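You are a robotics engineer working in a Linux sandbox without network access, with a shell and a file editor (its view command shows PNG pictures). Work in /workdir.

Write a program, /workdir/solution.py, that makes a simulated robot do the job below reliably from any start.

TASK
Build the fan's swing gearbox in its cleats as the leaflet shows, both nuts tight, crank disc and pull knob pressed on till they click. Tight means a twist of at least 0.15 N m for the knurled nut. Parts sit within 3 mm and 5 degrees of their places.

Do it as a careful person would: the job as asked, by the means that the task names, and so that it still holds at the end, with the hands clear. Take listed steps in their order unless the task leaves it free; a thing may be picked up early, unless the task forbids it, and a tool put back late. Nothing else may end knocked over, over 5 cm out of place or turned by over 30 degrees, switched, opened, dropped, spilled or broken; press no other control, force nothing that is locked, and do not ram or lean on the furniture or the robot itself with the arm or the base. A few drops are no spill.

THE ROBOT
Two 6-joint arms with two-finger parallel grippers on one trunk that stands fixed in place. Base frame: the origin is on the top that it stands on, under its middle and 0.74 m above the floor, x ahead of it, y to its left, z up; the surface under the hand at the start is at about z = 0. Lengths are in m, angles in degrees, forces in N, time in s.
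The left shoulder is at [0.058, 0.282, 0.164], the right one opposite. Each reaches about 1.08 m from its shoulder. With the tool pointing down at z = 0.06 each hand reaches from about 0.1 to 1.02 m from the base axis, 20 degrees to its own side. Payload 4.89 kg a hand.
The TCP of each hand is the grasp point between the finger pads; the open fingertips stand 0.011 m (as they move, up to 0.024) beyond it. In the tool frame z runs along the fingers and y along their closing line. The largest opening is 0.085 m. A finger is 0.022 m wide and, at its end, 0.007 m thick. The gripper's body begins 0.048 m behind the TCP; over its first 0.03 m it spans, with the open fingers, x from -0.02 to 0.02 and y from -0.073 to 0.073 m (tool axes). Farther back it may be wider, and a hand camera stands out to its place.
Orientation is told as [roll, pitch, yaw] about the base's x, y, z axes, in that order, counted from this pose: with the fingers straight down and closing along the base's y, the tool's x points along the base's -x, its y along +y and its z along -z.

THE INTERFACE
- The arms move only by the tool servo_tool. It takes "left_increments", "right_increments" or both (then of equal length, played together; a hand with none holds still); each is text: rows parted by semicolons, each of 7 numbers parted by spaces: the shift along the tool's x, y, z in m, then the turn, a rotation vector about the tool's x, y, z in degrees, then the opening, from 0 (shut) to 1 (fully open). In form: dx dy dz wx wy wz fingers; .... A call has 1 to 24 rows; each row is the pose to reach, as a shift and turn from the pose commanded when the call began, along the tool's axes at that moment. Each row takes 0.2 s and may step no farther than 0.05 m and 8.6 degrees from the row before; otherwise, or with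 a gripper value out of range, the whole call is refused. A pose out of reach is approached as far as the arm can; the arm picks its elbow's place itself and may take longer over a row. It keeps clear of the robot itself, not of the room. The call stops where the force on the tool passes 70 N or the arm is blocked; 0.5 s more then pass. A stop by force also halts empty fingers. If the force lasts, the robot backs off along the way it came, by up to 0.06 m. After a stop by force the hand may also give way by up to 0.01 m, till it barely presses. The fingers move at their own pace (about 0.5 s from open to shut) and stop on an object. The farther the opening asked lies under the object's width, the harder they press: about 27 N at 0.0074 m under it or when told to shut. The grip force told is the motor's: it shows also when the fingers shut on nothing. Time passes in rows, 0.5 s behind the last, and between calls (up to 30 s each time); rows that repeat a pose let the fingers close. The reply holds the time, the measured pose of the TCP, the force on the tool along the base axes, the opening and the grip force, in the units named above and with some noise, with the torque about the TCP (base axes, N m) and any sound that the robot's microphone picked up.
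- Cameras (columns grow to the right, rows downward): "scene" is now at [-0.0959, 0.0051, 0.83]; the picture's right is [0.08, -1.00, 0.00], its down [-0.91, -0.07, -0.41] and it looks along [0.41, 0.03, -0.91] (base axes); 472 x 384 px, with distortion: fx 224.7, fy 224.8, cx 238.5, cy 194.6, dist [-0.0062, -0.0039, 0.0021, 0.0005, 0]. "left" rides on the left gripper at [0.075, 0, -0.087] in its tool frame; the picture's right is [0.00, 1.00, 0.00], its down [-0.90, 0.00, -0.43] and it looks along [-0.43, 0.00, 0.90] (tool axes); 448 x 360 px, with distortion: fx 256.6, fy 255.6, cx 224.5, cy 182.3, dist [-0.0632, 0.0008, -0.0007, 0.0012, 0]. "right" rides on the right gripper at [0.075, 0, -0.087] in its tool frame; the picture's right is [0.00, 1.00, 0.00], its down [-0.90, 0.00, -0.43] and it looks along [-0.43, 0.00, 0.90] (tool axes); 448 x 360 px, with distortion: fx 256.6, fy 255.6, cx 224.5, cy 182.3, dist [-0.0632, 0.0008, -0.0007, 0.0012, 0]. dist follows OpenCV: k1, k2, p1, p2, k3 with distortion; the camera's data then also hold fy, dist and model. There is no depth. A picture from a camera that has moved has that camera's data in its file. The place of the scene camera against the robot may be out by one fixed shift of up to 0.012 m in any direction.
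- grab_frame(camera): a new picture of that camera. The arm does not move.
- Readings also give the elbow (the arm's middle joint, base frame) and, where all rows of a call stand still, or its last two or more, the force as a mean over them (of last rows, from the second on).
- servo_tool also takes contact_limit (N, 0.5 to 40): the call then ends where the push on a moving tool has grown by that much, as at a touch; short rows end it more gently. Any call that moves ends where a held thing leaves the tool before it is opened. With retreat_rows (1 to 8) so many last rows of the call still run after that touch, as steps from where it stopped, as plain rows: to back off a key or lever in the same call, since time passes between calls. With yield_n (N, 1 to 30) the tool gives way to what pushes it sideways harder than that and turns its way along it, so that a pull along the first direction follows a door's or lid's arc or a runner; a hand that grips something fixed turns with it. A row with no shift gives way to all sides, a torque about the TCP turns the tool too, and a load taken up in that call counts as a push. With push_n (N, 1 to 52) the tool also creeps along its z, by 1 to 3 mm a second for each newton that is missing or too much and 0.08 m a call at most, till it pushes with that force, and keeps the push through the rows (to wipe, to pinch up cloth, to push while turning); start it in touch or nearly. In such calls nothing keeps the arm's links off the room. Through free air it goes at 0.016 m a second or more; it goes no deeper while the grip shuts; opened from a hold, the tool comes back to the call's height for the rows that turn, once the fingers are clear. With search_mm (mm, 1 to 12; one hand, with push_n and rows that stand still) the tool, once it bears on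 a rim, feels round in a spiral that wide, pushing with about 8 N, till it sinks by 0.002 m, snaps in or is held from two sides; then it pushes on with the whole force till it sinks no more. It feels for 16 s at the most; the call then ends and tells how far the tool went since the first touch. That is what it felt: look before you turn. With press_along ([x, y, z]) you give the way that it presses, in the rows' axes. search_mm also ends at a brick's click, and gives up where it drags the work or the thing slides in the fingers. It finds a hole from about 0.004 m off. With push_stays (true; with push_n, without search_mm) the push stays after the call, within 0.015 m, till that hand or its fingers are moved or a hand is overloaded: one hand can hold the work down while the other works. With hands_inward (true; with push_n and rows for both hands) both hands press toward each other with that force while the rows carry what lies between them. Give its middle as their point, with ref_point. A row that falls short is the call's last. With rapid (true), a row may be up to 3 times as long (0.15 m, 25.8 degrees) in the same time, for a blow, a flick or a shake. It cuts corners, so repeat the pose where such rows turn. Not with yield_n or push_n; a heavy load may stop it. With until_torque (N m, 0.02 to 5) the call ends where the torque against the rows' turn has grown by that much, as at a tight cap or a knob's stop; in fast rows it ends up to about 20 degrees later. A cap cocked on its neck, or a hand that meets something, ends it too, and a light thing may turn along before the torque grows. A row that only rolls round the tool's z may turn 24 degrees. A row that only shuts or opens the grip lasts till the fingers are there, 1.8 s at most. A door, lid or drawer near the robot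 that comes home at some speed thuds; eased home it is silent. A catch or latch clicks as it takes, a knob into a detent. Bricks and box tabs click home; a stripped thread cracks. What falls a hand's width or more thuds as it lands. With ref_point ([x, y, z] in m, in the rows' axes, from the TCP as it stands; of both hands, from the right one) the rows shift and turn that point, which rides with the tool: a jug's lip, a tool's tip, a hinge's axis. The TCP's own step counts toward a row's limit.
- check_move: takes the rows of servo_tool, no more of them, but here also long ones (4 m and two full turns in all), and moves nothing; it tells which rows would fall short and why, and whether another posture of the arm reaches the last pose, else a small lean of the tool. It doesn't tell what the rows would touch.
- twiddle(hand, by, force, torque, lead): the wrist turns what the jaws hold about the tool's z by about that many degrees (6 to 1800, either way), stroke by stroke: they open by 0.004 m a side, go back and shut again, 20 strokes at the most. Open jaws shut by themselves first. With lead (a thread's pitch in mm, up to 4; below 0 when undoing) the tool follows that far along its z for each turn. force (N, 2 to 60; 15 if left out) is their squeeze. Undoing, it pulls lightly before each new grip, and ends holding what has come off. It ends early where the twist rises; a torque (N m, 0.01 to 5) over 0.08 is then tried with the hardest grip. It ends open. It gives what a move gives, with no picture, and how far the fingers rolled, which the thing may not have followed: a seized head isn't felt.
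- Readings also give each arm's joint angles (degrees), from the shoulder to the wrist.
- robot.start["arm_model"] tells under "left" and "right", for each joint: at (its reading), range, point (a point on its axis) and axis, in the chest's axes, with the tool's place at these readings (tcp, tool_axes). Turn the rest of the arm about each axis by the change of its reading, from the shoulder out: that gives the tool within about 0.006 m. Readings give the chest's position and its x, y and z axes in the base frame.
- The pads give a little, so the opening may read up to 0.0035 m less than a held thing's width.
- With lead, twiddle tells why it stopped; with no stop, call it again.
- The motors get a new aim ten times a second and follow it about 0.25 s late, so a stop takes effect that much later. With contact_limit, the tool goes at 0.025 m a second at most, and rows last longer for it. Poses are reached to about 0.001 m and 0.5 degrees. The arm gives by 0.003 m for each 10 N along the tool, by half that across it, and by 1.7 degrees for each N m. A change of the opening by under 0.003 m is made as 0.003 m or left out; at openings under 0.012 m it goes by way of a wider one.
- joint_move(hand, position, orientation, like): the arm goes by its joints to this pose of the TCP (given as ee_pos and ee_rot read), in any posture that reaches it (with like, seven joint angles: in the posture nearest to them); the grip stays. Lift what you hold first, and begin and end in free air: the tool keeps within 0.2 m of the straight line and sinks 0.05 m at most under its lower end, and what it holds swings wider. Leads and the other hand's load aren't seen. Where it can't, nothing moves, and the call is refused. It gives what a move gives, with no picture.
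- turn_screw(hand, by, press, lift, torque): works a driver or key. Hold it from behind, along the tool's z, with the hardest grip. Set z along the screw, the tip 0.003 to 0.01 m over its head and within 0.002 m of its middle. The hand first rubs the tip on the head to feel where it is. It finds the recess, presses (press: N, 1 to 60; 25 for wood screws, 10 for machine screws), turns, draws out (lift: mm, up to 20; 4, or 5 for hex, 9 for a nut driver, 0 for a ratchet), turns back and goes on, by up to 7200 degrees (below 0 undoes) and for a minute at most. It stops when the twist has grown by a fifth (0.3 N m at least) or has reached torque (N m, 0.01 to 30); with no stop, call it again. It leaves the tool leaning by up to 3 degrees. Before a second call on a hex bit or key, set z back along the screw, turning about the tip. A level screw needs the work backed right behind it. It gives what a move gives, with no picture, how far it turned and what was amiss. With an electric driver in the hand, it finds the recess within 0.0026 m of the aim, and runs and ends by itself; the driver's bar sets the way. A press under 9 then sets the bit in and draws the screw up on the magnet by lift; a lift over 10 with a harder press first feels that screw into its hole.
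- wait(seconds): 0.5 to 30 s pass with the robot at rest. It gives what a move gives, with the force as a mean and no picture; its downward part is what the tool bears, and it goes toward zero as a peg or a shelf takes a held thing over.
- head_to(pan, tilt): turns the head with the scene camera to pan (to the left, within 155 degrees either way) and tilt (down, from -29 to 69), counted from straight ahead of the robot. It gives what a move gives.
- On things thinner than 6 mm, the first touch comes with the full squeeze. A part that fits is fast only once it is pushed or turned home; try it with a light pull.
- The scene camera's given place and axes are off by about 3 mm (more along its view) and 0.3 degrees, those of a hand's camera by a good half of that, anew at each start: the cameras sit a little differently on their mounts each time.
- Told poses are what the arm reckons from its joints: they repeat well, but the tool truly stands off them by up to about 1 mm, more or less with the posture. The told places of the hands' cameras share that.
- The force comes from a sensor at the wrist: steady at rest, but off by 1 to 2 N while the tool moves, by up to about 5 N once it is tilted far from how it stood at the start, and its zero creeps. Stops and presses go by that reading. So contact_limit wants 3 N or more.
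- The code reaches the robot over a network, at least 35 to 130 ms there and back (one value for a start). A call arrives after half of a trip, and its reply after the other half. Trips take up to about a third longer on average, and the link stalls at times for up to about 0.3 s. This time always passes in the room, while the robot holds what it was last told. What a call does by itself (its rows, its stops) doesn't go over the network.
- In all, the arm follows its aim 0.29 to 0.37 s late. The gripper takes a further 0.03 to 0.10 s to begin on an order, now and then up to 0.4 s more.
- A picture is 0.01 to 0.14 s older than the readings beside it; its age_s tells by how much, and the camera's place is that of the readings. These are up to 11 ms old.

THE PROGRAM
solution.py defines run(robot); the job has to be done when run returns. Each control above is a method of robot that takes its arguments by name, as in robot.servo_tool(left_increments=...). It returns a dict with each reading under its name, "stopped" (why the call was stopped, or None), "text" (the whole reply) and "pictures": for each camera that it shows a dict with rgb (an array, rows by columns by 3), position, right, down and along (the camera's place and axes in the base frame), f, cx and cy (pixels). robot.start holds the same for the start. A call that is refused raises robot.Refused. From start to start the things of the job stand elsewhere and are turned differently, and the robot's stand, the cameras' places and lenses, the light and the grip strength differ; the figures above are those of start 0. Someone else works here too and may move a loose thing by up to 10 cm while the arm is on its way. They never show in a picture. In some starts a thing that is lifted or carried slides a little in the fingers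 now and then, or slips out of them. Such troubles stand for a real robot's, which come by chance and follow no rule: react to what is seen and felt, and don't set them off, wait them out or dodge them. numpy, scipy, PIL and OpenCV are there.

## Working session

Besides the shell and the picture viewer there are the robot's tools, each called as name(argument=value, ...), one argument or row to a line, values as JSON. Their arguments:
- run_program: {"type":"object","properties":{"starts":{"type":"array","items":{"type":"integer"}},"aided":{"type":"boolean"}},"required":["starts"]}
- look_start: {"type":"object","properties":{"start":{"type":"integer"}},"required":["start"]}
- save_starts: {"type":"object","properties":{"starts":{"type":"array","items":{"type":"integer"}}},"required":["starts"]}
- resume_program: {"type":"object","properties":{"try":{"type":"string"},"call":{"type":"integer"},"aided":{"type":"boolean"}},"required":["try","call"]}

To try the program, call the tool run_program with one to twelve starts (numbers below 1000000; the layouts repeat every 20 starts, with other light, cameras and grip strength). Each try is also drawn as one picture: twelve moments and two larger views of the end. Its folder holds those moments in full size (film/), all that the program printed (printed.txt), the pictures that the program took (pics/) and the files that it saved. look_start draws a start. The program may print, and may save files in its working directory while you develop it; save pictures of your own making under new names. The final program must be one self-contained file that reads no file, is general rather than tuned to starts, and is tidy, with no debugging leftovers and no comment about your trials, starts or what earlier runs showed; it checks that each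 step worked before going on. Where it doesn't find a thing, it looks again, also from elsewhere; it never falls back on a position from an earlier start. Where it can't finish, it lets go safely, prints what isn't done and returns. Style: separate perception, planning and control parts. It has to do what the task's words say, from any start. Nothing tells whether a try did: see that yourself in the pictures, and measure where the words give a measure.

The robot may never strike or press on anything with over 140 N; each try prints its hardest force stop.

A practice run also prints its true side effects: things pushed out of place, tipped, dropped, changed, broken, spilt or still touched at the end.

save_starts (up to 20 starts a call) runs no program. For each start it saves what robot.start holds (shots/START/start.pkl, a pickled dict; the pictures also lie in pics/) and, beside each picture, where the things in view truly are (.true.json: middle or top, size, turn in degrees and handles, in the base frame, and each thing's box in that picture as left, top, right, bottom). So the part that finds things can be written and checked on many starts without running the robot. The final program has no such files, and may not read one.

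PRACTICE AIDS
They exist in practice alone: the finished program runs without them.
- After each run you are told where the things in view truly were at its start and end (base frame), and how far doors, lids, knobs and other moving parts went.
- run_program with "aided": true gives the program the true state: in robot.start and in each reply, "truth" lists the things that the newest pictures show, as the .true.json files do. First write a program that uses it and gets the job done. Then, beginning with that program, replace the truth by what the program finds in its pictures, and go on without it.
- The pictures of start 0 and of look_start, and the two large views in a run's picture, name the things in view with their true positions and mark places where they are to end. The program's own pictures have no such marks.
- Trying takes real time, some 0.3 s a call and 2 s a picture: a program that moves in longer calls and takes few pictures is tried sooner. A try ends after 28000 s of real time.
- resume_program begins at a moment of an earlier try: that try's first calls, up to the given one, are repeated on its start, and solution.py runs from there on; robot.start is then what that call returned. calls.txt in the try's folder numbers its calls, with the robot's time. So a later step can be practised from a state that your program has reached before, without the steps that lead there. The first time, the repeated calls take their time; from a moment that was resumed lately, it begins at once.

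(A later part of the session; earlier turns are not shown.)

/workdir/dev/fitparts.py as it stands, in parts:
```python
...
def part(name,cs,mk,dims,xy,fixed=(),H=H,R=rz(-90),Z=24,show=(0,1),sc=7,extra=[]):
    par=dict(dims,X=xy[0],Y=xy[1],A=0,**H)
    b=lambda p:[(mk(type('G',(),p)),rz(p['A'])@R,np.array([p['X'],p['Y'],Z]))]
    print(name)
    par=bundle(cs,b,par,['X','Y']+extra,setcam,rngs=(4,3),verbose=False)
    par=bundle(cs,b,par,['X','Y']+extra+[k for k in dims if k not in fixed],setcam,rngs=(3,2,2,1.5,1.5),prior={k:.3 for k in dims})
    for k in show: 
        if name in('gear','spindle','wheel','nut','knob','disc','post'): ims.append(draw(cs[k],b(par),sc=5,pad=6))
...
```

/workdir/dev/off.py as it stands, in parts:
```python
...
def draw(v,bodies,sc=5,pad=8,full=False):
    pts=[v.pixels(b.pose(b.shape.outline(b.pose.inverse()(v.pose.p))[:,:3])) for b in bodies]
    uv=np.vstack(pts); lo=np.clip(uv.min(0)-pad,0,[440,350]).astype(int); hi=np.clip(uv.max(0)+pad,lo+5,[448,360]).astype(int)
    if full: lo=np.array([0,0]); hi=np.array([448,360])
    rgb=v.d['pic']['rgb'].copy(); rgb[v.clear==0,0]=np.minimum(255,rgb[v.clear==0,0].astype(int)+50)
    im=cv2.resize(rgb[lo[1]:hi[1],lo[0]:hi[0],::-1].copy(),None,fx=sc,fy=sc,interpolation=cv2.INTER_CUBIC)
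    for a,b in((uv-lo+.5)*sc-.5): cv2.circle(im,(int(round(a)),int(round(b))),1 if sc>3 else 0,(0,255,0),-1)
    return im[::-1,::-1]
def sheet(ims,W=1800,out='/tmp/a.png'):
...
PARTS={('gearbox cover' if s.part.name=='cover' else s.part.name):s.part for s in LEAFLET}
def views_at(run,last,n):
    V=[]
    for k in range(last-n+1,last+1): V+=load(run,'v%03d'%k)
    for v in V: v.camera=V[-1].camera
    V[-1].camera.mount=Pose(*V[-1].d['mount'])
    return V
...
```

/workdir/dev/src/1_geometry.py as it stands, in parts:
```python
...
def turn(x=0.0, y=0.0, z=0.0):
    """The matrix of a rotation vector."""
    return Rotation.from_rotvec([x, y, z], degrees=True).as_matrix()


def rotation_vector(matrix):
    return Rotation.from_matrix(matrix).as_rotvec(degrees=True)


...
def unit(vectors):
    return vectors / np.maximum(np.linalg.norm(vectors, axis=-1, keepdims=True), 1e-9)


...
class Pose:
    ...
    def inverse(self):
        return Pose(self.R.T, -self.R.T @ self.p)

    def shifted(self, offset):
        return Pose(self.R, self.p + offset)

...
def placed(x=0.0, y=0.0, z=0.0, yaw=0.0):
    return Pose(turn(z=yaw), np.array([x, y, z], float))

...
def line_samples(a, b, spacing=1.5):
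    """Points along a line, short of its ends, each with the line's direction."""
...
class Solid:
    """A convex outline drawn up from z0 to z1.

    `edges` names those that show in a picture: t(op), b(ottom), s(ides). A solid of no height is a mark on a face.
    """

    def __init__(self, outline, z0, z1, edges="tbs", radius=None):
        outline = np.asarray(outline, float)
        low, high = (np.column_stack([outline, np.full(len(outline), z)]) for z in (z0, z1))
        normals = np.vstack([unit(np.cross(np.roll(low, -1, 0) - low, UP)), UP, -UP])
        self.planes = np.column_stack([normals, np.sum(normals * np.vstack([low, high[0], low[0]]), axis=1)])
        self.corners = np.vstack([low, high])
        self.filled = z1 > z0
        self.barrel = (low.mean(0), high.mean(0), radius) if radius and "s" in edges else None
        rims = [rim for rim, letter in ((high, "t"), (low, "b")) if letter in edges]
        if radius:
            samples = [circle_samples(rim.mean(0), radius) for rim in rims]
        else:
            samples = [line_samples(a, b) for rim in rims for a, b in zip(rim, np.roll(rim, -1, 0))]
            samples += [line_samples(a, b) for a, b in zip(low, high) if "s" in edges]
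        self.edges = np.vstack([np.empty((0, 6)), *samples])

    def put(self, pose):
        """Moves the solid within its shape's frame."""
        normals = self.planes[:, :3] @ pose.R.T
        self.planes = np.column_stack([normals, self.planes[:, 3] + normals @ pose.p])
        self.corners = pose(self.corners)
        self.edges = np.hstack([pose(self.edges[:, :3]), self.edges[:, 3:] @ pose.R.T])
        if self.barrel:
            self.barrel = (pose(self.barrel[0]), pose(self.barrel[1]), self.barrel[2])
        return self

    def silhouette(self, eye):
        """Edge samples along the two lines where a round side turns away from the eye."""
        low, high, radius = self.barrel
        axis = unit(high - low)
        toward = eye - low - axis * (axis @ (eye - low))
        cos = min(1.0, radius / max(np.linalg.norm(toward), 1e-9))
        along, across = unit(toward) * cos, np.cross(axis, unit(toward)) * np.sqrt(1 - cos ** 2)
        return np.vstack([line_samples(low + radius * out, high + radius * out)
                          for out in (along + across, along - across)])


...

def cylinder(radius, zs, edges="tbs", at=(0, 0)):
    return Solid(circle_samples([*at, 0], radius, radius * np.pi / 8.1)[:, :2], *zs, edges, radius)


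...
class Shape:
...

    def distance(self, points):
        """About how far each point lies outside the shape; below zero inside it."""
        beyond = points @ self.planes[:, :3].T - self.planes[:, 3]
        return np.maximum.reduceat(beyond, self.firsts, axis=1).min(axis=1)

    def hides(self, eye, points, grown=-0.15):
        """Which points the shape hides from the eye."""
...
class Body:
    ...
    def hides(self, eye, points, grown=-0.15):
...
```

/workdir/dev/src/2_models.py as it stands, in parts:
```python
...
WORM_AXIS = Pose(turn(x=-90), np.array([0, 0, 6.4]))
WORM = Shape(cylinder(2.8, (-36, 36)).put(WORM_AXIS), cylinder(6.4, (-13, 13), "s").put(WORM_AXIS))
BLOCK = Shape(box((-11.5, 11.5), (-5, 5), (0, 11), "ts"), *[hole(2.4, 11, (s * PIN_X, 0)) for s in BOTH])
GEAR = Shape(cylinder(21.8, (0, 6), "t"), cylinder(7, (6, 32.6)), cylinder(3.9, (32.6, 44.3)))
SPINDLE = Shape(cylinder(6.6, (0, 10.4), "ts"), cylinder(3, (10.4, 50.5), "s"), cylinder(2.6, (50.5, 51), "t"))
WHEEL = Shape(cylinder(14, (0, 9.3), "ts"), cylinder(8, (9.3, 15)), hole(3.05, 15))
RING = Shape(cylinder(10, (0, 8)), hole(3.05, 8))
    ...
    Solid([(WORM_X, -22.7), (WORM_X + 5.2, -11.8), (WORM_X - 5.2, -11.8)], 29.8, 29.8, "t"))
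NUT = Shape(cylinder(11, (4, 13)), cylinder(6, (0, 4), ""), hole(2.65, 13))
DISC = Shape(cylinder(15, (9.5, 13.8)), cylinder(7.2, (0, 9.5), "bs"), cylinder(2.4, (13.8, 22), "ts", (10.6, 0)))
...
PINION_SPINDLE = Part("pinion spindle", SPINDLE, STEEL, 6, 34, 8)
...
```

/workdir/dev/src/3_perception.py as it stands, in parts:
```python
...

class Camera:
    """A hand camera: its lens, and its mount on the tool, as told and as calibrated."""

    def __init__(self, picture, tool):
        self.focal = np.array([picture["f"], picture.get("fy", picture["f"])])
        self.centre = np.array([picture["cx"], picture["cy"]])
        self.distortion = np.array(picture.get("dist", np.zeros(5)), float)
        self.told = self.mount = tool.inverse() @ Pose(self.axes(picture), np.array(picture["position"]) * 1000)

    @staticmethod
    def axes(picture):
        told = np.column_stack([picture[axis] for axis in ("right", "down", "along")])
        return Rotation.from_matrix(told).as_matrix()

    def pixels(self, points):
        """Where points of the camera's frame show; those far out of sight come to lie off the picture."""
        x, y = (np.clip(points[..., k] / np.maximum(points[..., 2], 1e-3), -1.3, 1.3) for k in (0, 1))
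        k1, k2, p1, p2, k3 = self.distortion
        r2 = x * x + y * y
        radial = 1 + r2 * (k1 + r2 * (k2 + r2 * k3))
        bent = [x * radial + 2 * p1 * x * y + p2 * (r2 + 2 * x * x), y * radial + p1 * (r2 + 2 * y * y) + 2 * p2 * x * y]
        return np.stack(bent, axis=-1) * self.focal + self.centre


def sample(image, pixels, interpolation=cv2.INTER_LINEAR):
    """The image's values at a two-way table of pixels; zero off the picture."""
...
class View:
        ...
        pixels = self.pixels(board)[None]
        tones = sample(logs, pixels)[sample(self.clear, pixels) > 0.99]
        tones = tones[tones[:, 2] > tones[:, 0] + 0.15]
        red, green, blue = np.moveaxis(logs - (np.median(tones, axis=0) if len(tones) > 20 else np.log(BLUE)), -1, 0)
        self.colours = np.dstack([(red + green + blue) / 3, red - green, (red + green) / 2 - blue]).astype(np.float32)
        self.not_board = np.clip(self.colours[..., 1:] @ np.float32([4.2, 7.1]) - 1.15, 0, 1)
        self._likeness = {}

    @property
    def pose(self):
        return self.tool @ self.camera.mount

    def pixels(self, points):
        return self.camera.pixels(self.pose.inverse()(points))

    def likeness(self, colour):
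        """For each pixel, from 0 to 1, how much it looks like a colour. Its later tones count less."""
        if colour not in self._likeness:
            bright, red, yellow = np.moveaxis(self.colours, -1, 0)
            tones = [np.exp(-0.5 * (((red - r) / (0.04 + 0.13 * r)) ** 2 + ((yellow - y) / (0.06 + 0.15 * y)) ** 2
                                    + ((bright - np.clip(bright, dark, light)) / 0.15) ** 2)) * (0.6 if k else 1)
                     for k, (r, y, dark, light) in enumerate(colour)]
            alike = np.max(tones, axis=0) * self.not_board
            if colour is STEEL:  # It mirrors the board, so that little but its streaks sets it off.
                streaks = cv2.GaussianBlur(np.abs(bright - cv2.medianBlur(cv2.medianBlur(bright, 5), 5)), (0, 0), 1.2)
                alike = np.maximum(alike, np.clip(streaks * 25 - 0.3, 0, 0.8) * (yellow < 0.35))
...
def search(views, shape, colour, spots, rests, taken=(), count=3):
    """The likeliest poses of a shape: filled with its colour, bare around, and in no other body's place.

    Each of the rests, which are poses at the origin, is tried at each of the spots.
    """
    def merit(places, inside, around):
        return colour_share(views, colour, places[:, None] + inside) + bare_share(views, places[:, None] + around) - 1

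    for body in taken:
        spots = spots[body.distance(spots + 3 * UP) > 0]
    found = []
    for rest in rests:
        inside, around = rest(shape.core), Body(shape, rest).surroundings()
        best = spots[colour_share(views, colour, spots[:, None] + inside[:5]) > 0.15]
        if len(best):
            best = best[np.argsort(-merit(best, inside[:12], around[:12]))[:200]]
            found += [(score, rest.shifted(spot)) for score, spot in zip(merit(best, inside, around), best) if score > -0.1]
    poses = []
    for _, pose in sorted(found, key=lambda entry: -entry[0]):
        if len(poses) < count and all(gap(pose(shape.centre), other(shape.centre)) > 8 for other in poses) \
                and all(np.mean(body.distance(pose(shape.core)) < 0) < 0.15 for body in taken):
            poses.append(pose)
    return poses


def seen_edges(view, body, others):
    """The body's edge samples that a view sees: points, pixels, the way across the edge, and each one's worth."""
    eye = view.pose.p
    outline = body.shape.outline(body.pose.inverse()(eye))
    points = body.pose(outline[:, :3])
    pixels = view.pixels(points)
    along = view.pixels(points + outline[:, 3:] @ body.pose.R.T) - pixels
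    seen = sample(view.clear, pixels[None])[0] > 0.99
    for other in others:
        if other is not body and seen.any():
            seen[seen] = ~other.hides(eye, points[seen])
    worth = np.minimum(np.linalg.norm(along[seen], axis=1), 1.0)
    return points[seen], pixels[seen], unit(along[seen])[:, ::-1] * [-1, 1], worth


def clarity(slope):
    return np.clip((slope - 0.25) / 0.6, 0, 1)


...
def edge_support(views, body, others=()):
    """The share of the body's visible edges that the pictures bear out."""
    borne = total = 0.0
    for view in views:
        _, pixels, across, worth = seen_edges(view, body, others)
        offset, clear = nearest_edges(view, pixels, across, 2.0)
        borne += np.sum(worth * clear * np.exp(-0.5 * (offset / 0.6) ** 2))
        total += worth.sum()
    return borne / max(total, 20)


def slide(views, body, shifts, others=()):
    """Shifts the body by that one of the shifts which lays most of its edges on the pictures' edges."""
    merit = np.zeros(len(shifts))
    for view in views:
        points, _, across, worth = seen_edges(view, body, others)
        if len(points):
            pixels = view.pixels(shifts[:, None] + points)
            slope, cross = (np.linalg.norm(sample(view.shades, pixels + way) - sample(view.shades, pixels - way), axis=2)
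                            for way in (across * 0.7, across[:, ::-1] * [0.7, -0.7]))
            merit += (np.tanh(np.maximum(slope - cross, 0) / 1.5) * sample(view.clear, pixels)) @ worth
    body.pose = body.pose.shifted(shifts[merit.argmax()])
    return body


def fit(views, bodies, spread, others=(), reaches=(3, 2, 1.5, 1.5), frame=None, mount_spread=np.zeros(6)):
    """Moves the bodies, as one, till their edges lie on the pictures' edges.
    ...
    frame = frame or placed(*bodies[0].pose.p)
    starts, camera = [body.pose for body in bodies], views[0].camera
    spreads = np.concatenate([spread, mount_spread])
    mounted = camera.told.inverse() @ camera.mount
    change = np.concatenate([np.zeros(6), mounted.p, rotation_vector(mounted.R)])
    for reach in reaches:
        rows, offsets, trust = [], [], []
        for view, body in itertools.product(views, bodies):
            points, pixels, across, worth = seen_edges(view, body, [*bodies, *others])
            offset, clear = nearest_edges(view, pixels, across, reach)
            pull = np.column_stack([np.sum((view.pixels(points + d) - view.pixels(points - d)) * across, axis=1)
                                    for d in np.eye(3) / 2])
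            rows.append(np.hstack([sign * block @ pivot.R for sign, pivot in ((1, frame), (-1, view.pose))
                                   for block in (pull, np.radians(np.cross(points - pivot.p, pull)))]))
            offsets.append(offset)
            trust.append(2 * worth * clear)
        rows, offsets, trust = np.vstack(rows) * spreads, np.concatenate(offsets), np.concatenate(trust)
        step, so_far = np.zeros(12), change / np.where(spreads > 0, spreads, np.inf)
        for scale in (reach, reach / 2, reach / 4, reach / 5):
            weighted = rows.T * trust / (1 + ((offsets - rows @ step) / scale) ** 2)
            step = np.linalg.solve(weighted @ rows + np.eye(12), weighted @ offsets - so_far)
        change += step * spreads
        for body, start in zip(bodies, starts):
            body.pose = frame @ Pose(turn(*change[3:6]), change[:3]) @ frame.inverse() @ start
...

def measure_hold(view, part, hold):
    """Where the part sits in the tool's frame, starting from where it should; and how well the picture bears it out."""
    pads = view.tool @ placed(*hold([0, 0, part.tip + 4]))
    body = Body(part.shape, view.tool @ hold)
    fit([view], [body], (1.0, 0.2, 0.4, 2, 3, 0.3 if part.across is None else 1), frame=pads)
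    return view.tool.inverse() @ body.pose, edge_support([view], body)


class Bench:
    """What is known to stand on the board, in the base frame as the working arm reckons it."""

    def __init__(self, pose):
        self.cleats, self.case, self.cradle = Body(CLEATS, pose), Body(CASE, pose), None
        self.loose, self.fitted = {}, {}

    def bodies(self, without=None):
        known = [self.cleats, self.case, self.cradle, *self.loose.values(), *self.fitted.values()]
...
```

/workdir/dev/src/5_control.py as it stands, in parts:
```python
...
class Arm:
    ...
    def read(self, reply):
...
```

```bash
cd /workdir; cat > /tmp/b5.py <<'E'
import re,glob,numpy as np,collections
np.set_printoptions(precision=1,suppress=True,linewidth=200)
S=collections.defaultdict(list)
for f in sorted(glob.glob('runs/01[789]_*/log.txt')):
    n=9
    for l in open(f):
        if 'confirm' in l: name=re.search(r'confirm ([a-z ]+)',l).group(1)
        if 'take True' in l: n=0; cum=np.zeros(6); off=float(re.search(r'hold \[ *(\S+)',l).group(1))
        if 'hold d' in l and n<2:
            v=np.array([float(x) for m in re.findall(r'\[([-\d. e]+)\]',l)[:2] for x in m.split()]); cum+=v; n+=1
            t=re.search(r'tilt (\d+)$',l.strip())
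            S[name,n].append((*cum,int(t.group(1)) if t else -1,off))
for k in sorted(S):
    a=np.array(S[k]); print(k,'mean',a[:,:5].mean(0),'sd',a[:,:5].std(0),'max x %.1f'%abs(a[:,0]).max(),'true tilt',a[:,6].astype(int) if k[1]==1 else '', set(a[:,7]) if k[1]==1 else '')
E
python /tmp/b5.py; cat > /tmp/b6.py <<'E'
exec(open('/workdir/dev/off.py').read())
ims=[]
for run,ks in (('runs/018_start3',(55,56,57)),('runs/019_start12',(56,57))):
    V=views_at(run,ks[0],1); hold=Pose(*V[0].d['held'])
    for k in ks:
        v=views_at(run,k,1)[0]; h,e=measure_hold(v,PINION_SPINDLE,hold); print(h.p-hold.p,e)
        ims+=[draw(v,[Body(SPINDLE,v.tool@p)],7) for p in (hold,h)]
sheet(ims,1700)
E
python /tmp/b6.py
```

```text
('bearing block ', 1) mean [-0.2 -0.   0.   0.2  0.2] sd [0.3 0.  0.1 0.3 0.9] max x 0.6 true tilt [0 0 0 0 0 0 0 0 0 0 0 0 0 0 0 0 0 0 0 0 0 0 0] {np.float64(0.0)}
('bearing block ', 2) mean [-0.3 -0.   0.   0.  -0.3] sd [0.3 0.1 0.1 0.4 1.4] max x 0.8 true tilt  
('clutch ring ', 1) mean [-0.5  0.1  0.1 -1.   0.1] sd [0.5 0.1 0.  0.8 0.7] max x 1.0 true tilt [0 0 0 1 1 4 0 0 0 4] {np.float64(3.5), np.float64(-3.5)}
('clutch ring ', 2) mean [-0.8  0.1  0.2 -1.1  0.1] sd [0.4 0.1 0.1 1.1 0.9] max x 1.1 true tilt  
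('cover ', 1) mean [ 0.1  0.1  0.2  0.  -0.3] sd [0.2 0.2 0.2 0.3 0.3] max x 0.5 true tilt [0 0 0 0 0 0 0 0 0 0] {np.float64(0.0)}
('cover ', 2) mean [ 0.1  0.2  0.2 -0.  -0.2] sd [0.2 0.2 0.2 0.3 0.2] max x 0.5 true tilt  
('crank disc ', 1) mean [-0.3 -0.1  0.1  0.9  0.5] sd [0.2 0.4 0.1 1.8 0.3] max x 0.6 true tilt [5 4 0 0 1 2 1 3 0] {np.float64(0.0)}
('crank disc ', 2) mean [-0.4 -0.2  0.2  1.4  0.6] sd [0.2 0.5 0.1 2.2 0.5] max x 0.7 true tilt  
('knurled nut ', 1) mean [-0.1 -0.  -0.   0.3 -0.1] sd [0.5 0.1 0.1 0.7 1.9] max x 1.0 true tilt [0 2 2 1 2 2 2 0 1 0 0 1 0 2 2 2 1 2 2] {np.float64(0.0)}
('knurled nut ', 2) mean [-0.  -0.   0.   0.4  0.7] sd [0.4 0.2 0.1 1.  2.5] max x 1.0 true tilt  
('large crank gear ', 1) mean [-0.7 -0.1  0.2  0.3 -1. ] sd [0.1 0.1 0.  0.3 0.2] max x 0.8 true tilt [0 0 0 0 0 0 0 0 0 0] {np.float64(0.0)}
('large crank gear ', 2) mean [-0.7 -0.1  0.3  0.3 -0.9] sd [0.2 0.1 0.  0.2 0.2] max x 0.9 true tilt  
('pinion spindle ', 1) mean [-0.2  0.1  0.  -0.2 -0.7] sd [0.7 0.2 0.  0.2 0.8] max x 1.8 true tilt [0 0 0 0 0 0 0 0 0 0] {np.float64(0.0)}
('pinion spindle ', 2) mean [-0.   0.   0.  -0.1 -0.4] sd [1.1 0.2 0.  0.3 1.3] max x 2.1 true tilt  
('pull knob ', 1) mean [ 0.   0.1  0.  -0.  -0.1] sd [0.1 0.2 0.1 0.4 0.3] max x 0.3 true tilt [1 1 0 0 0 0 1 0 0] {np.float64(0.0)}
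('pull knob ', 2) mean [-0.   0.1  0.2 -0.1 -0.2] sd [0.2 0.2 0.1 0.4 0.1] max x 0.3 true tilt  
('worm shaft ', 1) mean [-0.1  0.  -0.  -0.2  0. ] sd [0.3 0.1 0.  0.7 0. ] max x 0.5 true tilt [0 0 0 0 1 0 0 0 0 0 0 0] {np.float64(0.0)}
('worm shaft ', 2) mean [ 0.   0.  -0.  -0.3  0. ] sd [0.3 0.1 0.1 0.6 0.1] max x 0.6 true tilt  
('worm wheel ', 1) mean [ 0.  -0.1  0.   0.4  0.3] sd [0.2 0.2 0.  0.6 0.6] max x 0.6 true tilt [2 1 1 1 1 1 1 1 1 1] {np.float64(3.5), np.float64(-3.5)}
('worm wheel ', 2) mean [-0.3 -0.1  0.   0.4 -0.3] sd [0.3 0.2 0.1 0.8 1. ] max x 0.8 true tilt  
[0.65 0.26 0.01] 0.5263074018668812
[-1.62 -0.46 -0.02] 0.5571995321109702
[ 0.82 -0.26 -0.01] 0.49950374603096853
[-1.81  0.38 -0.03] 0.7203281465153264
[-1.83  0.2  -0.05] 0.7150729452926082
```

View /tmp/a.png

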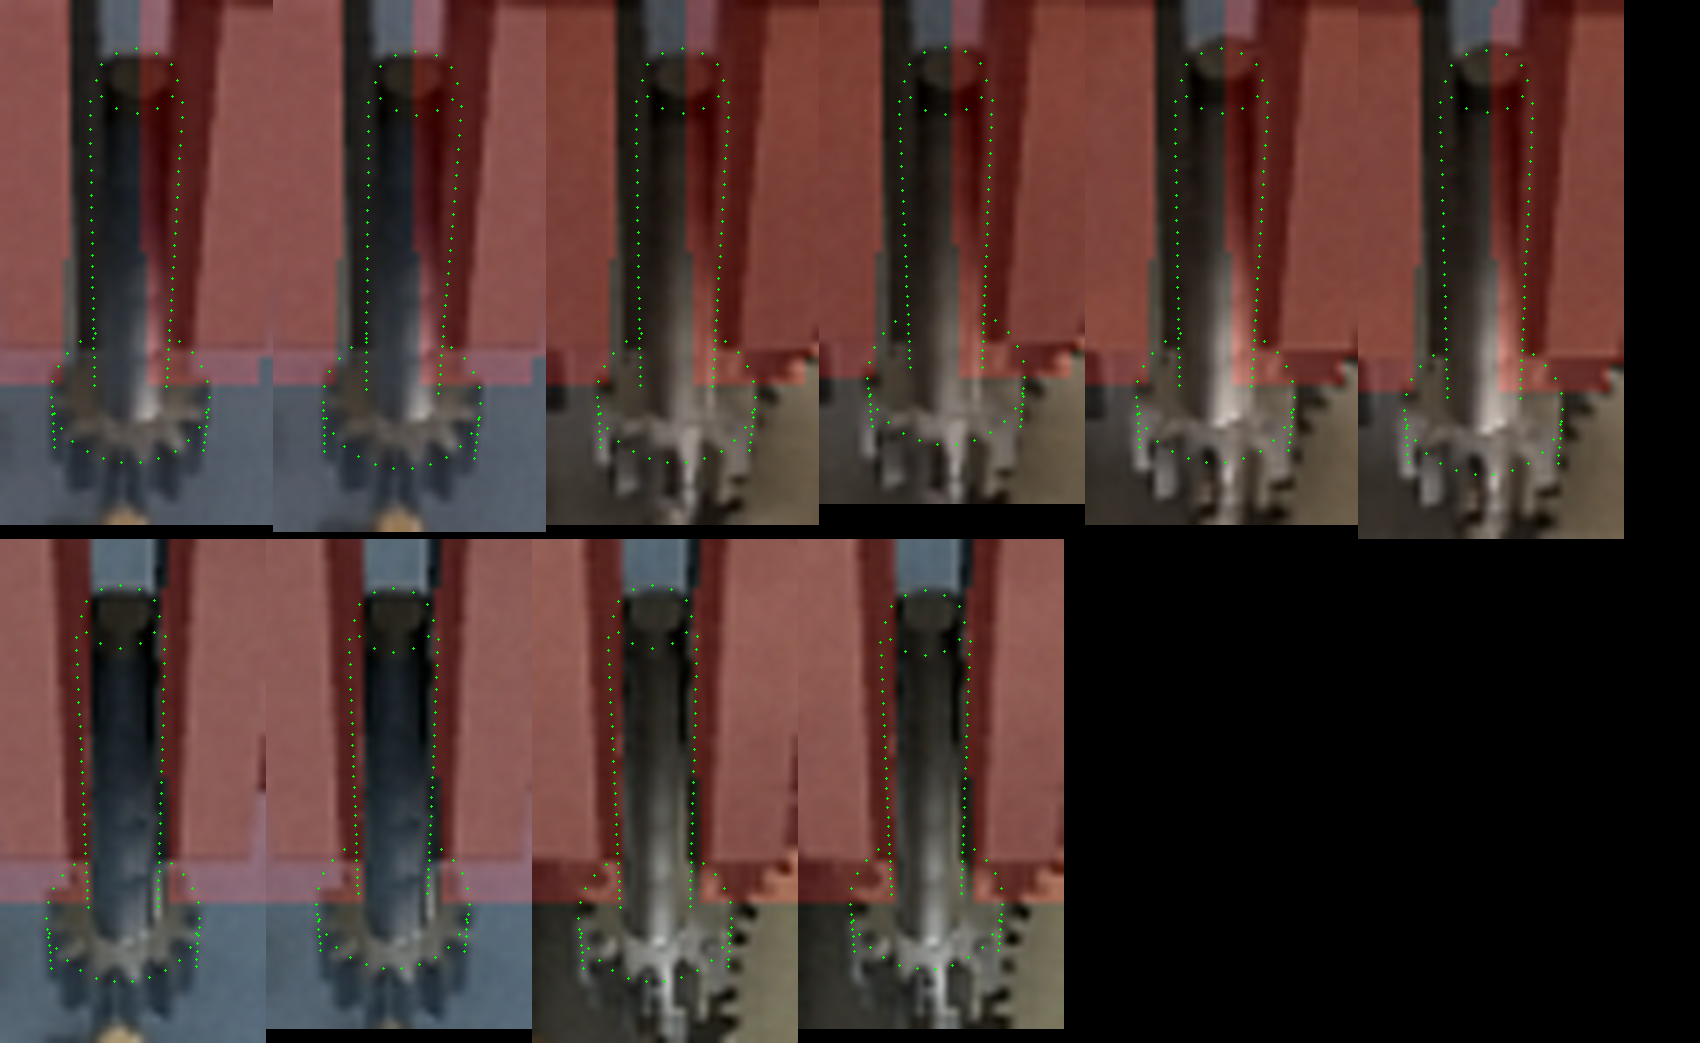

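```bash
cd /workdir; cp -r dev/src dev/src_v1; python - <<'E'
def sub(p,*pairs):
    s=open(p).read()
    for a,b in pairs:
        assert s.count(a)==1,(p,a,s.count(a))
        s=s.replace(a,b)
    open(p,'w').write(s)
def block(p,start,end,new):
    s=open(p).read(); i=s.index(start); j=s.index(end,i) if end else len(s)
    open(p,'w').write(s[:i]+new+s[j:])
open('dev/ed.py','w').write('''def sub(p,*pairs):
    p='/workdir/dev/src/'+p+'.py'; s=open(p).read()
    for a,b in pairs:
        assert s.count(a)==1,(p,a,s.count(a))
        s=s.replace(a,b)
    open(p,'w').write(s)
def block(p,start,end,new):
    p='/workdir/dev/src/'+p+'.py'; s=open(p).read(); i=s.index(start); j=s.index(end,i) if end else len(s)
    open(p,'w').write(s[:i]+new+s[j:])
''')
E
python - <<'E'
exec(open('/workdir/dev/ed.py').read())
sub('1_geometry',
('''    `edges` names those that show in a picture: t(op), b(ottom), s(ides). A solid of no height is a mark on a face.
''','''    `edges` names those that show in a picture: t(op), b(ottom), s(ides); `teeth` tells by how much they stray in and
    out. An edge sample is a point, a direction and that figure. A solid of no height is a mark on a face.
'''),
('edges="tbs", radius=None):','edges="tbs", radius=None, teeth=0.0):'),
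('        self.filled = z1 > z0\n','        self.filled, self.teeth = z1 > z0, teeth\n'),
('        self.edges = np.vstack([np.empty((0, 6)), *samples])\n','''        self.edges = self.stack(samples)

    def stack(self, samples):
        return np.insert(np.vstack([np.empty((0, 6)), *samples]), 6, self.teeth, axis=1)
'''),
('self.edges[:, 3:] @ pose.R.T])','self.edges[:, 3:6] @ pose.R.T, self.edges[:, 6:]])'),
('''        return np.vstack([line_samples(low + radius * out, high + radius * out)
                          for out in''','''        return self.stack([line_samples(low + radius * out, high + radius * out)
                           for out in'''),
('def cylinder(radius, zs, edges="tbs", at=(0, 0)):','def cylinder(radius, zs, edges="tbs", at=(0, 0), teeth=0.0):'),
('*zs, edges, radius)','*zs, edges, radius, teeth)'),
('''    def distance(self, points):
        return self.shape.distance(self.pose.inverse()(points))
''','''    @property
    def core(self):
        return self.pose(self.shape.core)

    def distance(self, points):
        return self.shape.distance(self.pose.inverse()(points))

    def overlaps(self, others):
        return any(np.mean(other.distance(self.core) < 0) > 0.15 for other in others if other is not self)
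'''))
sub('2_models',
('cylinder(6.4, (-13, 13), "s")','cylinder(6.4, (-13, 13), "s", teeth=0.5)'),
('cylinder(21.8, (0, 6), "t")','cylinder(21.8, (0, 6), "t", teeth=0.7)'),
('cylinder(6.6, (0, 10.4), "ts")','cylinder(6.3, (0, 10.4), "ts", teeth=0.8)'),
('cylinder(14, (0, 9.3), "ts")','cylinder(14, (0, 9.3), "ts", teeth=0.6)'),
('cylinder(11, (4, 13))','cylinder(11, (4, 13), teeth=0.3)'))
block('3_perception','def seen_edges','def clarity','''def seen_edges(view, body, others):
    """The body's edge samples that a view sees: points, pixels, the way across the edge, worth and vagueness."""
    eye = view.pose.p
    outline = body.shape.outline(body.pose.inverse()(eye))
    points = body.pose(outline[:, :3])
    pixels = view.pixels(points)
    along = view.pixels(points + outline[:, 3:6] @ body.pose.R.T) - pixels
    vague = np.hypot(EDGE_NOISE, outline[:, 6] * view.camera.focal[0] / np.linalg.norm(points - eye, axis=1))
    seen = sample(view.clear, pixels[None])[0] > 0.99
    for other in others:
        if other is not body and seen.any():
            seen[seen] = ~other.hides(eye, points[seen])
    worth = np.minimum(np.linalg.norm(along[seen], axis=1), 1.0)
    return points[seen], pixels[seen], unit(along[seen])[:, ::-1] * [-1, 1], worth, vague[seen]


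''')
sub('3_perception',
('class Camera:','EDGE_NOISE = 0.6  # pixels\n\n\nclass Camera:'),
('        _, pixels, across, worth = seen_edges(view, body, others)','        _, pixels, across, worth, vague = seen_edges(view, body, others)'),
('(offset / 0.6) ** 2','(offset / vague) ** 2'),
('        points, _, across, worth = seen_edges','        points, _, across, worth, _ = seen_edges'),
('            points, pixels, across, worth = seen_edges','            points, pixels, across, worth, vague = seen_edges'),
('trust.append(2 * worth * clear)','trust.append(2 * worth * clear * (EDGE_NOISE / vague) ** 2)'),
('all(np.mean(body.distance(pose(shape.core)) < 0) < 0.15 for body in taken)','not Body(shape, pose).overlaps(taken)'))
E
python /tmp/b1.py | tail -10
cat > /tmp/b7.py <<'E'
exec(open('/workdir/dev/off.py').read())
import collections
S=collections.defaultdict(list)
for run in sorted(glob.glob('runs/01[789]_*')):
    n=9
    for l in open(run+'/log.txt'):
        if 'confirm' in l: name=re.search(r'confirm ([a-z ]+)',l).group(1).strip(); part=PARTS.get(name) or PARTS['gearbox '+name]
        if 'take True' in l: n=0
        if 'hold d' in l and n<2:
            v=views_at(run,int(l[6:9]),1)[0]
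            if n==0: hold=Pose(*v.d['held'])
            n+=1; h,e=measure_hold(v,part,hold); t=re.search(r'tilt (\d+)$',l.strip())
            S[name].append((*(h.p-hold.p),*rotation_vector(h.R@hold.R.T),e,edge_support([v],Body(part.shape,v.tool@hold)),int(t.group(1)) if t and n==1 else -1))
for k,a in S.items():
    a=np.array(a); print('%-17s'%k,'mean',a[:,:5].mean(0),'sd',a[:,:5].std(0),'shift',np.sort(np.linalg.norm(a[:,:3],axis=1))[-3:],'tilt',np.sort(np.linalg.norm(a[:,3:6],axis=1))[-3:],'e',np.sort(a[:,6])[:2],np.sort(a[:,7])[:2])
    if 'disc' in k or 'ring' in k: print(a[a[:,8]>=0][:,[0,1,3,4,8]].T)
E
python /tmp/b7.py
```

```text
worm shaft         [0.61 0.68 0.73] [0.62 0.69 0.73] [0.72 0.74 0.78] [0.05 0.4  0.78]
bearing block      [0.51 0.68 0.75] [0.67 0.7  0.77] [0.83 0.96 1.  ] [0.03 0.37 1.01]
large crank gear   [0.5  0.65 0.73] [0.71 0.82 0.88] [0.99 1.   1.  ] [0.03 0.36 0.73]
pinion spindle     [0.69 0.73 0.77] [0.62 0.68 0.73] [1. 1. 1.] [0.04 0.2  0.64]
worm wheel         [0.64 0.73 0.82] [0.64 0.74 0.79] [0.78 0.8  0.88] [0.02 0.33 0.86]
clutch ring        [0.76 0.79 0.84] [0.77 0.79 0.82] [1. 1. 1.] [0.04 0.17 0.52]
cover              [0.71 0.83 0.85] [0.61 0.72 0.75] [0.63 0.65 0.67] [0.04 0.45 1.03]
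knurled nut        [0.45 0.78 0.84] [0.58 0.75 0.89] [0.96 1.   1.  ] [0.06 0.38 1.59]
crank disc         [0.54 0.71 0.78] [0.63 0.78 0.82] [1. 1. 1.] [0.06 0.59 1.36]
pull knob          [0.62 0.77 0.81] [0.82 0.86 0.88] [0.97 0.98 0.99] [0.11 0.48 0.91]
worm shaft        mean [-0.07  0.01 -0.03 -0.13  0.02] sd [0.29 0.05 0.05 0.54 0.05] shift [0.47 0.6  0.64] tilt [1.15 1.16 1.31] e [0.49 0.52] [0.34 0.43]
bearing block     mean [-0.18 -0.04  0.01  0.13  0.18] sd [0.35 0.08 0.04 0.28 1.32] shift [0.73 0.75 0.91] tilt [2.71 2.88 3.89] e [0.34 0.5 ] [0.31 0.43]
[[ 0.07 -0.11 -0.48 -0.54 -0.07  0.04 -0.48 -0.39 -0.31 -0.29  0.5   0.04  0.69  0.09 -0.07 -0.19  0.38  0.21  0.07 -0.31 -0.21 -0.38  0.29]
 [ 0.07 -0.12  0.05  0.   -0.05 -0.08 -0.07 -0.15 -0.   -0.02 -0.08 -0.04 -0.08 -0.05 -0.03 -0.11 -0.09 -0.04 -0.06 -0.13 -0.11  0.1   0.07]
 [ 0.47  0.78  0.24  0.08  0.49  0.54 -0.33 -0.07 -0.01  0.27  0.25 -0.    0.07  0.32  0.44 -0.26 -0.27  0.33  0.29  0.56  0.24  0.12 -0.03]
 [ 0.83 -0.37 -0.33 -0.97  0.89  0.88  0.59 -0.21 -0.23  0.59  2.7   2.19  2.87  0.87 -0.29 -0.67  1.54  0.08 -0.29 -0.1   0.54  1.05  1.27]
 [ 0.    0.    0.    0.    0.    0.    0.    0.    0.    0.    0.    0.    0.    0.    0.    0.    0.    0.    0.    0.    0.    0.    0.  ]]
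large crank gear  mean [-0.23  0.03  0.    0.04 -0.46] sd [0.19 0.3  0.04 0.44 0.25] shift [0.56 0.62 0.63] tilt [1.08 1.09 1.21] e [0.61 0.63] [0.54 0.54]
pinion spindle    mean [-0.42  0.24  0.01 -0.29 -0.82] sd [0.43 0.7  0.03 0.92 0.63] shift [1.5  1.97 2.3 ] tilt [2.32 2.49 2.91] e [0.57 0.59] [0.42 0.51]
worm wheel        mean [-0.19 -0.04  0.01  0.16 -0.3 ] sd [0.28 0.17 0.04 0.5  0.99] shift [0.63 0.71 0.75] tilt [1.8  2.15 2.18] e [0.68 0.69] [0.59 0.6 ]
clutch ring       mean [-0.47  0.01  0.07 -0.47  0.08] sd [0.42 0.12 0.07 0.8  0.53] shift [0.95 1.01 1.06] tilt [1.61 1.81 2.48] e [0.62 0.62] [0.29 0.37]
[[-0.44 -0.11  0.01 -0.52 -0.7  -0.88  0.63 -0.32 -0.27 -0.77]
 [ 0.12  0.04 -0.   -0.1   0.22  0.14 -0.15  0.08 -0.13  0.14]
 [-0.66  0.03 -0.51 -0.41 -1.6  -1.81  0.09 -1.08 -0.44 -1.11]
 [ 0.03 -0.15  0.78 -0.1   0.18  0.02  0.87  0.21  0.13 -0.36]
 [ 0.    0.    0.    1.    1.    4.    0.    0.    0.    4.  ]]
cover             mean [ 0.12  0.13  0.16  0.03 -0.21] sd [0.23 0.16 0.14 0.29 0.23] shift [0.55 0.65 0.65] tilt [0.73 0.75 0.81] e [0.65 0.74] [0.36 0.37]
knurled nut       mean [ 0.11  0.04 -0.01  0.03  2.01] sd [0.33 0.09 0.05 0.5  1.27] shift [0.64 0.65 0.68] tilt [3.47 3.5  3.69] e [0.69 0.7 ] [0.6 0.6]
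crank disc        mean [-0.32 -0.16  0.12  1.1   0.78] sd [0.23 0.42 0.08 1.84 0.51] shift [1.02 1.04 1.09] tilt [3.89 4.27 4.45] e [0.63 0.65] [0.31 0.32]
[[-0.59 -0.52 -0.19 -0.13 -0.41  0.15 -0.5  -0.41 -0.44]
 [-0.7  -0.95  0.29  0.22  0.25 -0.38  0.21  0.03  0.12]
 [ 3.81  4.17  0.14 -0.74 -1.04  1.81 -1.1   1.35 -0.39]
 [ 0.7   0.89  0.09  0.57  0.89  0.64  0.38  1.4   0.16]
 [ 5.    4.    0.    0.    1.    2.    1.    3.    0.  ]]
pull knob         mean [ 0.04  0.07  0.12  0.03 -0.13] sd [0.16 0.18 0.1  0.58 0.25] shift [0.41 0.42 0.47] tilt [0.91 0.98 1.21] e [0.55 0.61] [0.42 0.42]
```

```bash
cd /workdir; python - <<'E'
exec(open('/workdir/dev/ed.py').read())
block('3_perception','def measure_hold','class Bench','''def measure_hold(view, shape, hold, pads):
    """Where a held part sits in the tool's frame, and how well the picture bears that out.

    One picture tells little, so the part is taken to sit about as it was gripped, unless it clearly shows to have slid
    or swung between the pads.
    """
    frame = view.tool @ placed(*pads)
    as_gripped = Body(shape, view.tool @ hold)
    fit([view], [as_gripped], (0.25, 0.1, 0.1, 0.7, 0.25, 0.2), frame=frame)
    found = [(edge_support([view], as_gripped), 0.0, as_gripped)]
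    slides = np.outer(np.arange(-8, 12, 0.5), view.tool.R[:, 2])
    for swing in (0, -12, 12, -24, 24):
        body = slide([view], Body(shape, frame @ Pose(turn(y=swing), np.zeros(3)) @ frame.inverse() @ view.tool @ hold), slides)
        fit([view], [body], (0.7, 0.2, 1, 2, 3, 2), frame=frame)
        found.append((edge_support([view], body), 0.15 if swing == 0 else 0.2, body))
    support, _, body = max(found, key=lambda entry: entry[0] - entry[1])
    return view.tool.inverse() @ body.pose, support


''')
E
cat > /tmp/b7.py <<'E'
exec(open('/workdir/dev/off.py').read())
import collections
S=collections.defaultdict(list)
for run in sorted(glob.glob('runs/01[789]_*')):
    n=9
    for l in open(run+'/log.txt'):
        if 'confirm' in l: name=re.search(r'confirm ([a-z ]+)',l).group(1).strip(); part=PARTS.get(name) or PARTS['gearbox '+name]
        if 'take True' in l: n=0
        if 'hold d' in l and n<2:
            v=views_at(run,int(l[6:9]),1)[0]
            if n==0: hold=Pose(*v.d['held'])
            pads=hold([0,0,part.tip+4]); F=placed(*pads)
            n+=1; row=[]
            for H in (hold,hold.shifted([0,0,-2.5]),hold.shifted([0,0,-5]),F@Pose(turn(y=12),np.zeros(3))@F.inverse()@hold):
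                h,e=measure_hold(v,part.shape,H,pads); row+=[np.linalg.norm(h.p-hold.p),np.linalg.norm(rotation_vector(h.R@hold.R.T)),e]
            S[name].append(row)
for k,a in S.items():
    a=np.array(a); print('%-17s'%k,'shift',np.sort(a[:,0])[-3:],'tilt',np.sort(a[:,1])[-3:],'e',np.sort(a[:,2])[:2],'| err 50/90:',*['%.1f/%.1f %.0f/%.0f;'%(*np.percentile(a[:,i],[50,90]),*np.percentile(a[:,i+1],[50,90])) for i in (3,6,9)])
E
python /tmp/b7.py
```

```text
worm shaft        shift [0.38 0.5  0.53] tilt [0.88 0.96 1.2 ] e [0.48 0.51] | err 50/90: 0.4/2.5 1/1; 2.6/5.0 0/24; 1.2/1.4 12/12;
bearing block     shift [0.46 0.49 0.5 ] tilt [0.16 0.23 0.26] e [0.32 0.47] | err 50/90: 0.4/0.8 1/2; 0.4/0.7 1/2; 0.6/1.4 1/12;
large crank gear  shift [0.29 0.31 0.34] tilt [0.48 0.58 0.59] e [0.6  0.61] | err 50/90: 0.5/2.5 1/1; 0.5/0.6 1/1; 4.7/4.8 12/12;
pinion spindle    shift [0.39 0.49 0.55] tilt [0.53 0.66 0.71] e [0.53 0.53] | err 50/90: 2.5/2.5 0/1; 5.0/5.0 0/0; 7.9/11.2 12/12;
worm wheel        shift [0.19 0.27 0.28] tilt [0.11 0.11 0.12] e [0.64 0.68] | err 50/90: 0.5/0.6 1/2; 0.4/0.6 1/2; 3.0/3.1 12/12;
clutch ring       shift [0.64 0.65 0.76] tilt [0.18 0.19 0.2 ] e [0.54 0.6 ] | err 50/90: 2.5/2.5 0/1; 0.7/1.6 1/6; 1.0/1.8 5/12;
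cover             shift [0.48 0.53 0.53] tilt [0.47 0.49 0.53] e [0.61 0.71] | err 50/90: 0.4/0.6 0/1; 0.4/0.6 0/1; 0.4/0.6 0/1;
knurled nut       shift [0.41 0.42 0.54] tilt [0.15 0.15 3.89] e [0.62 0.64] | err 50/90: 0.5/0.7 2/3; 0.5/0.7 2/3; 1.6/1.9 12/12;
crank disc        shift [0.91 0.96 0.99] tilt [3.96 4.28 4.41] e [0.51 0.65] | err 50/90: 0.5/0.9 1/4; 0.5/0.9 1/4; 0.5/0.9 1/4;
pull knob         shift [0.33 0.34 0.35] tilt [0.62 0.64 0.67] e [0.45 0.55] | err 50/90: 0.8/1.1 0/1; 0.8/1.1 0/1; 0.9/5.3 1/12;
```

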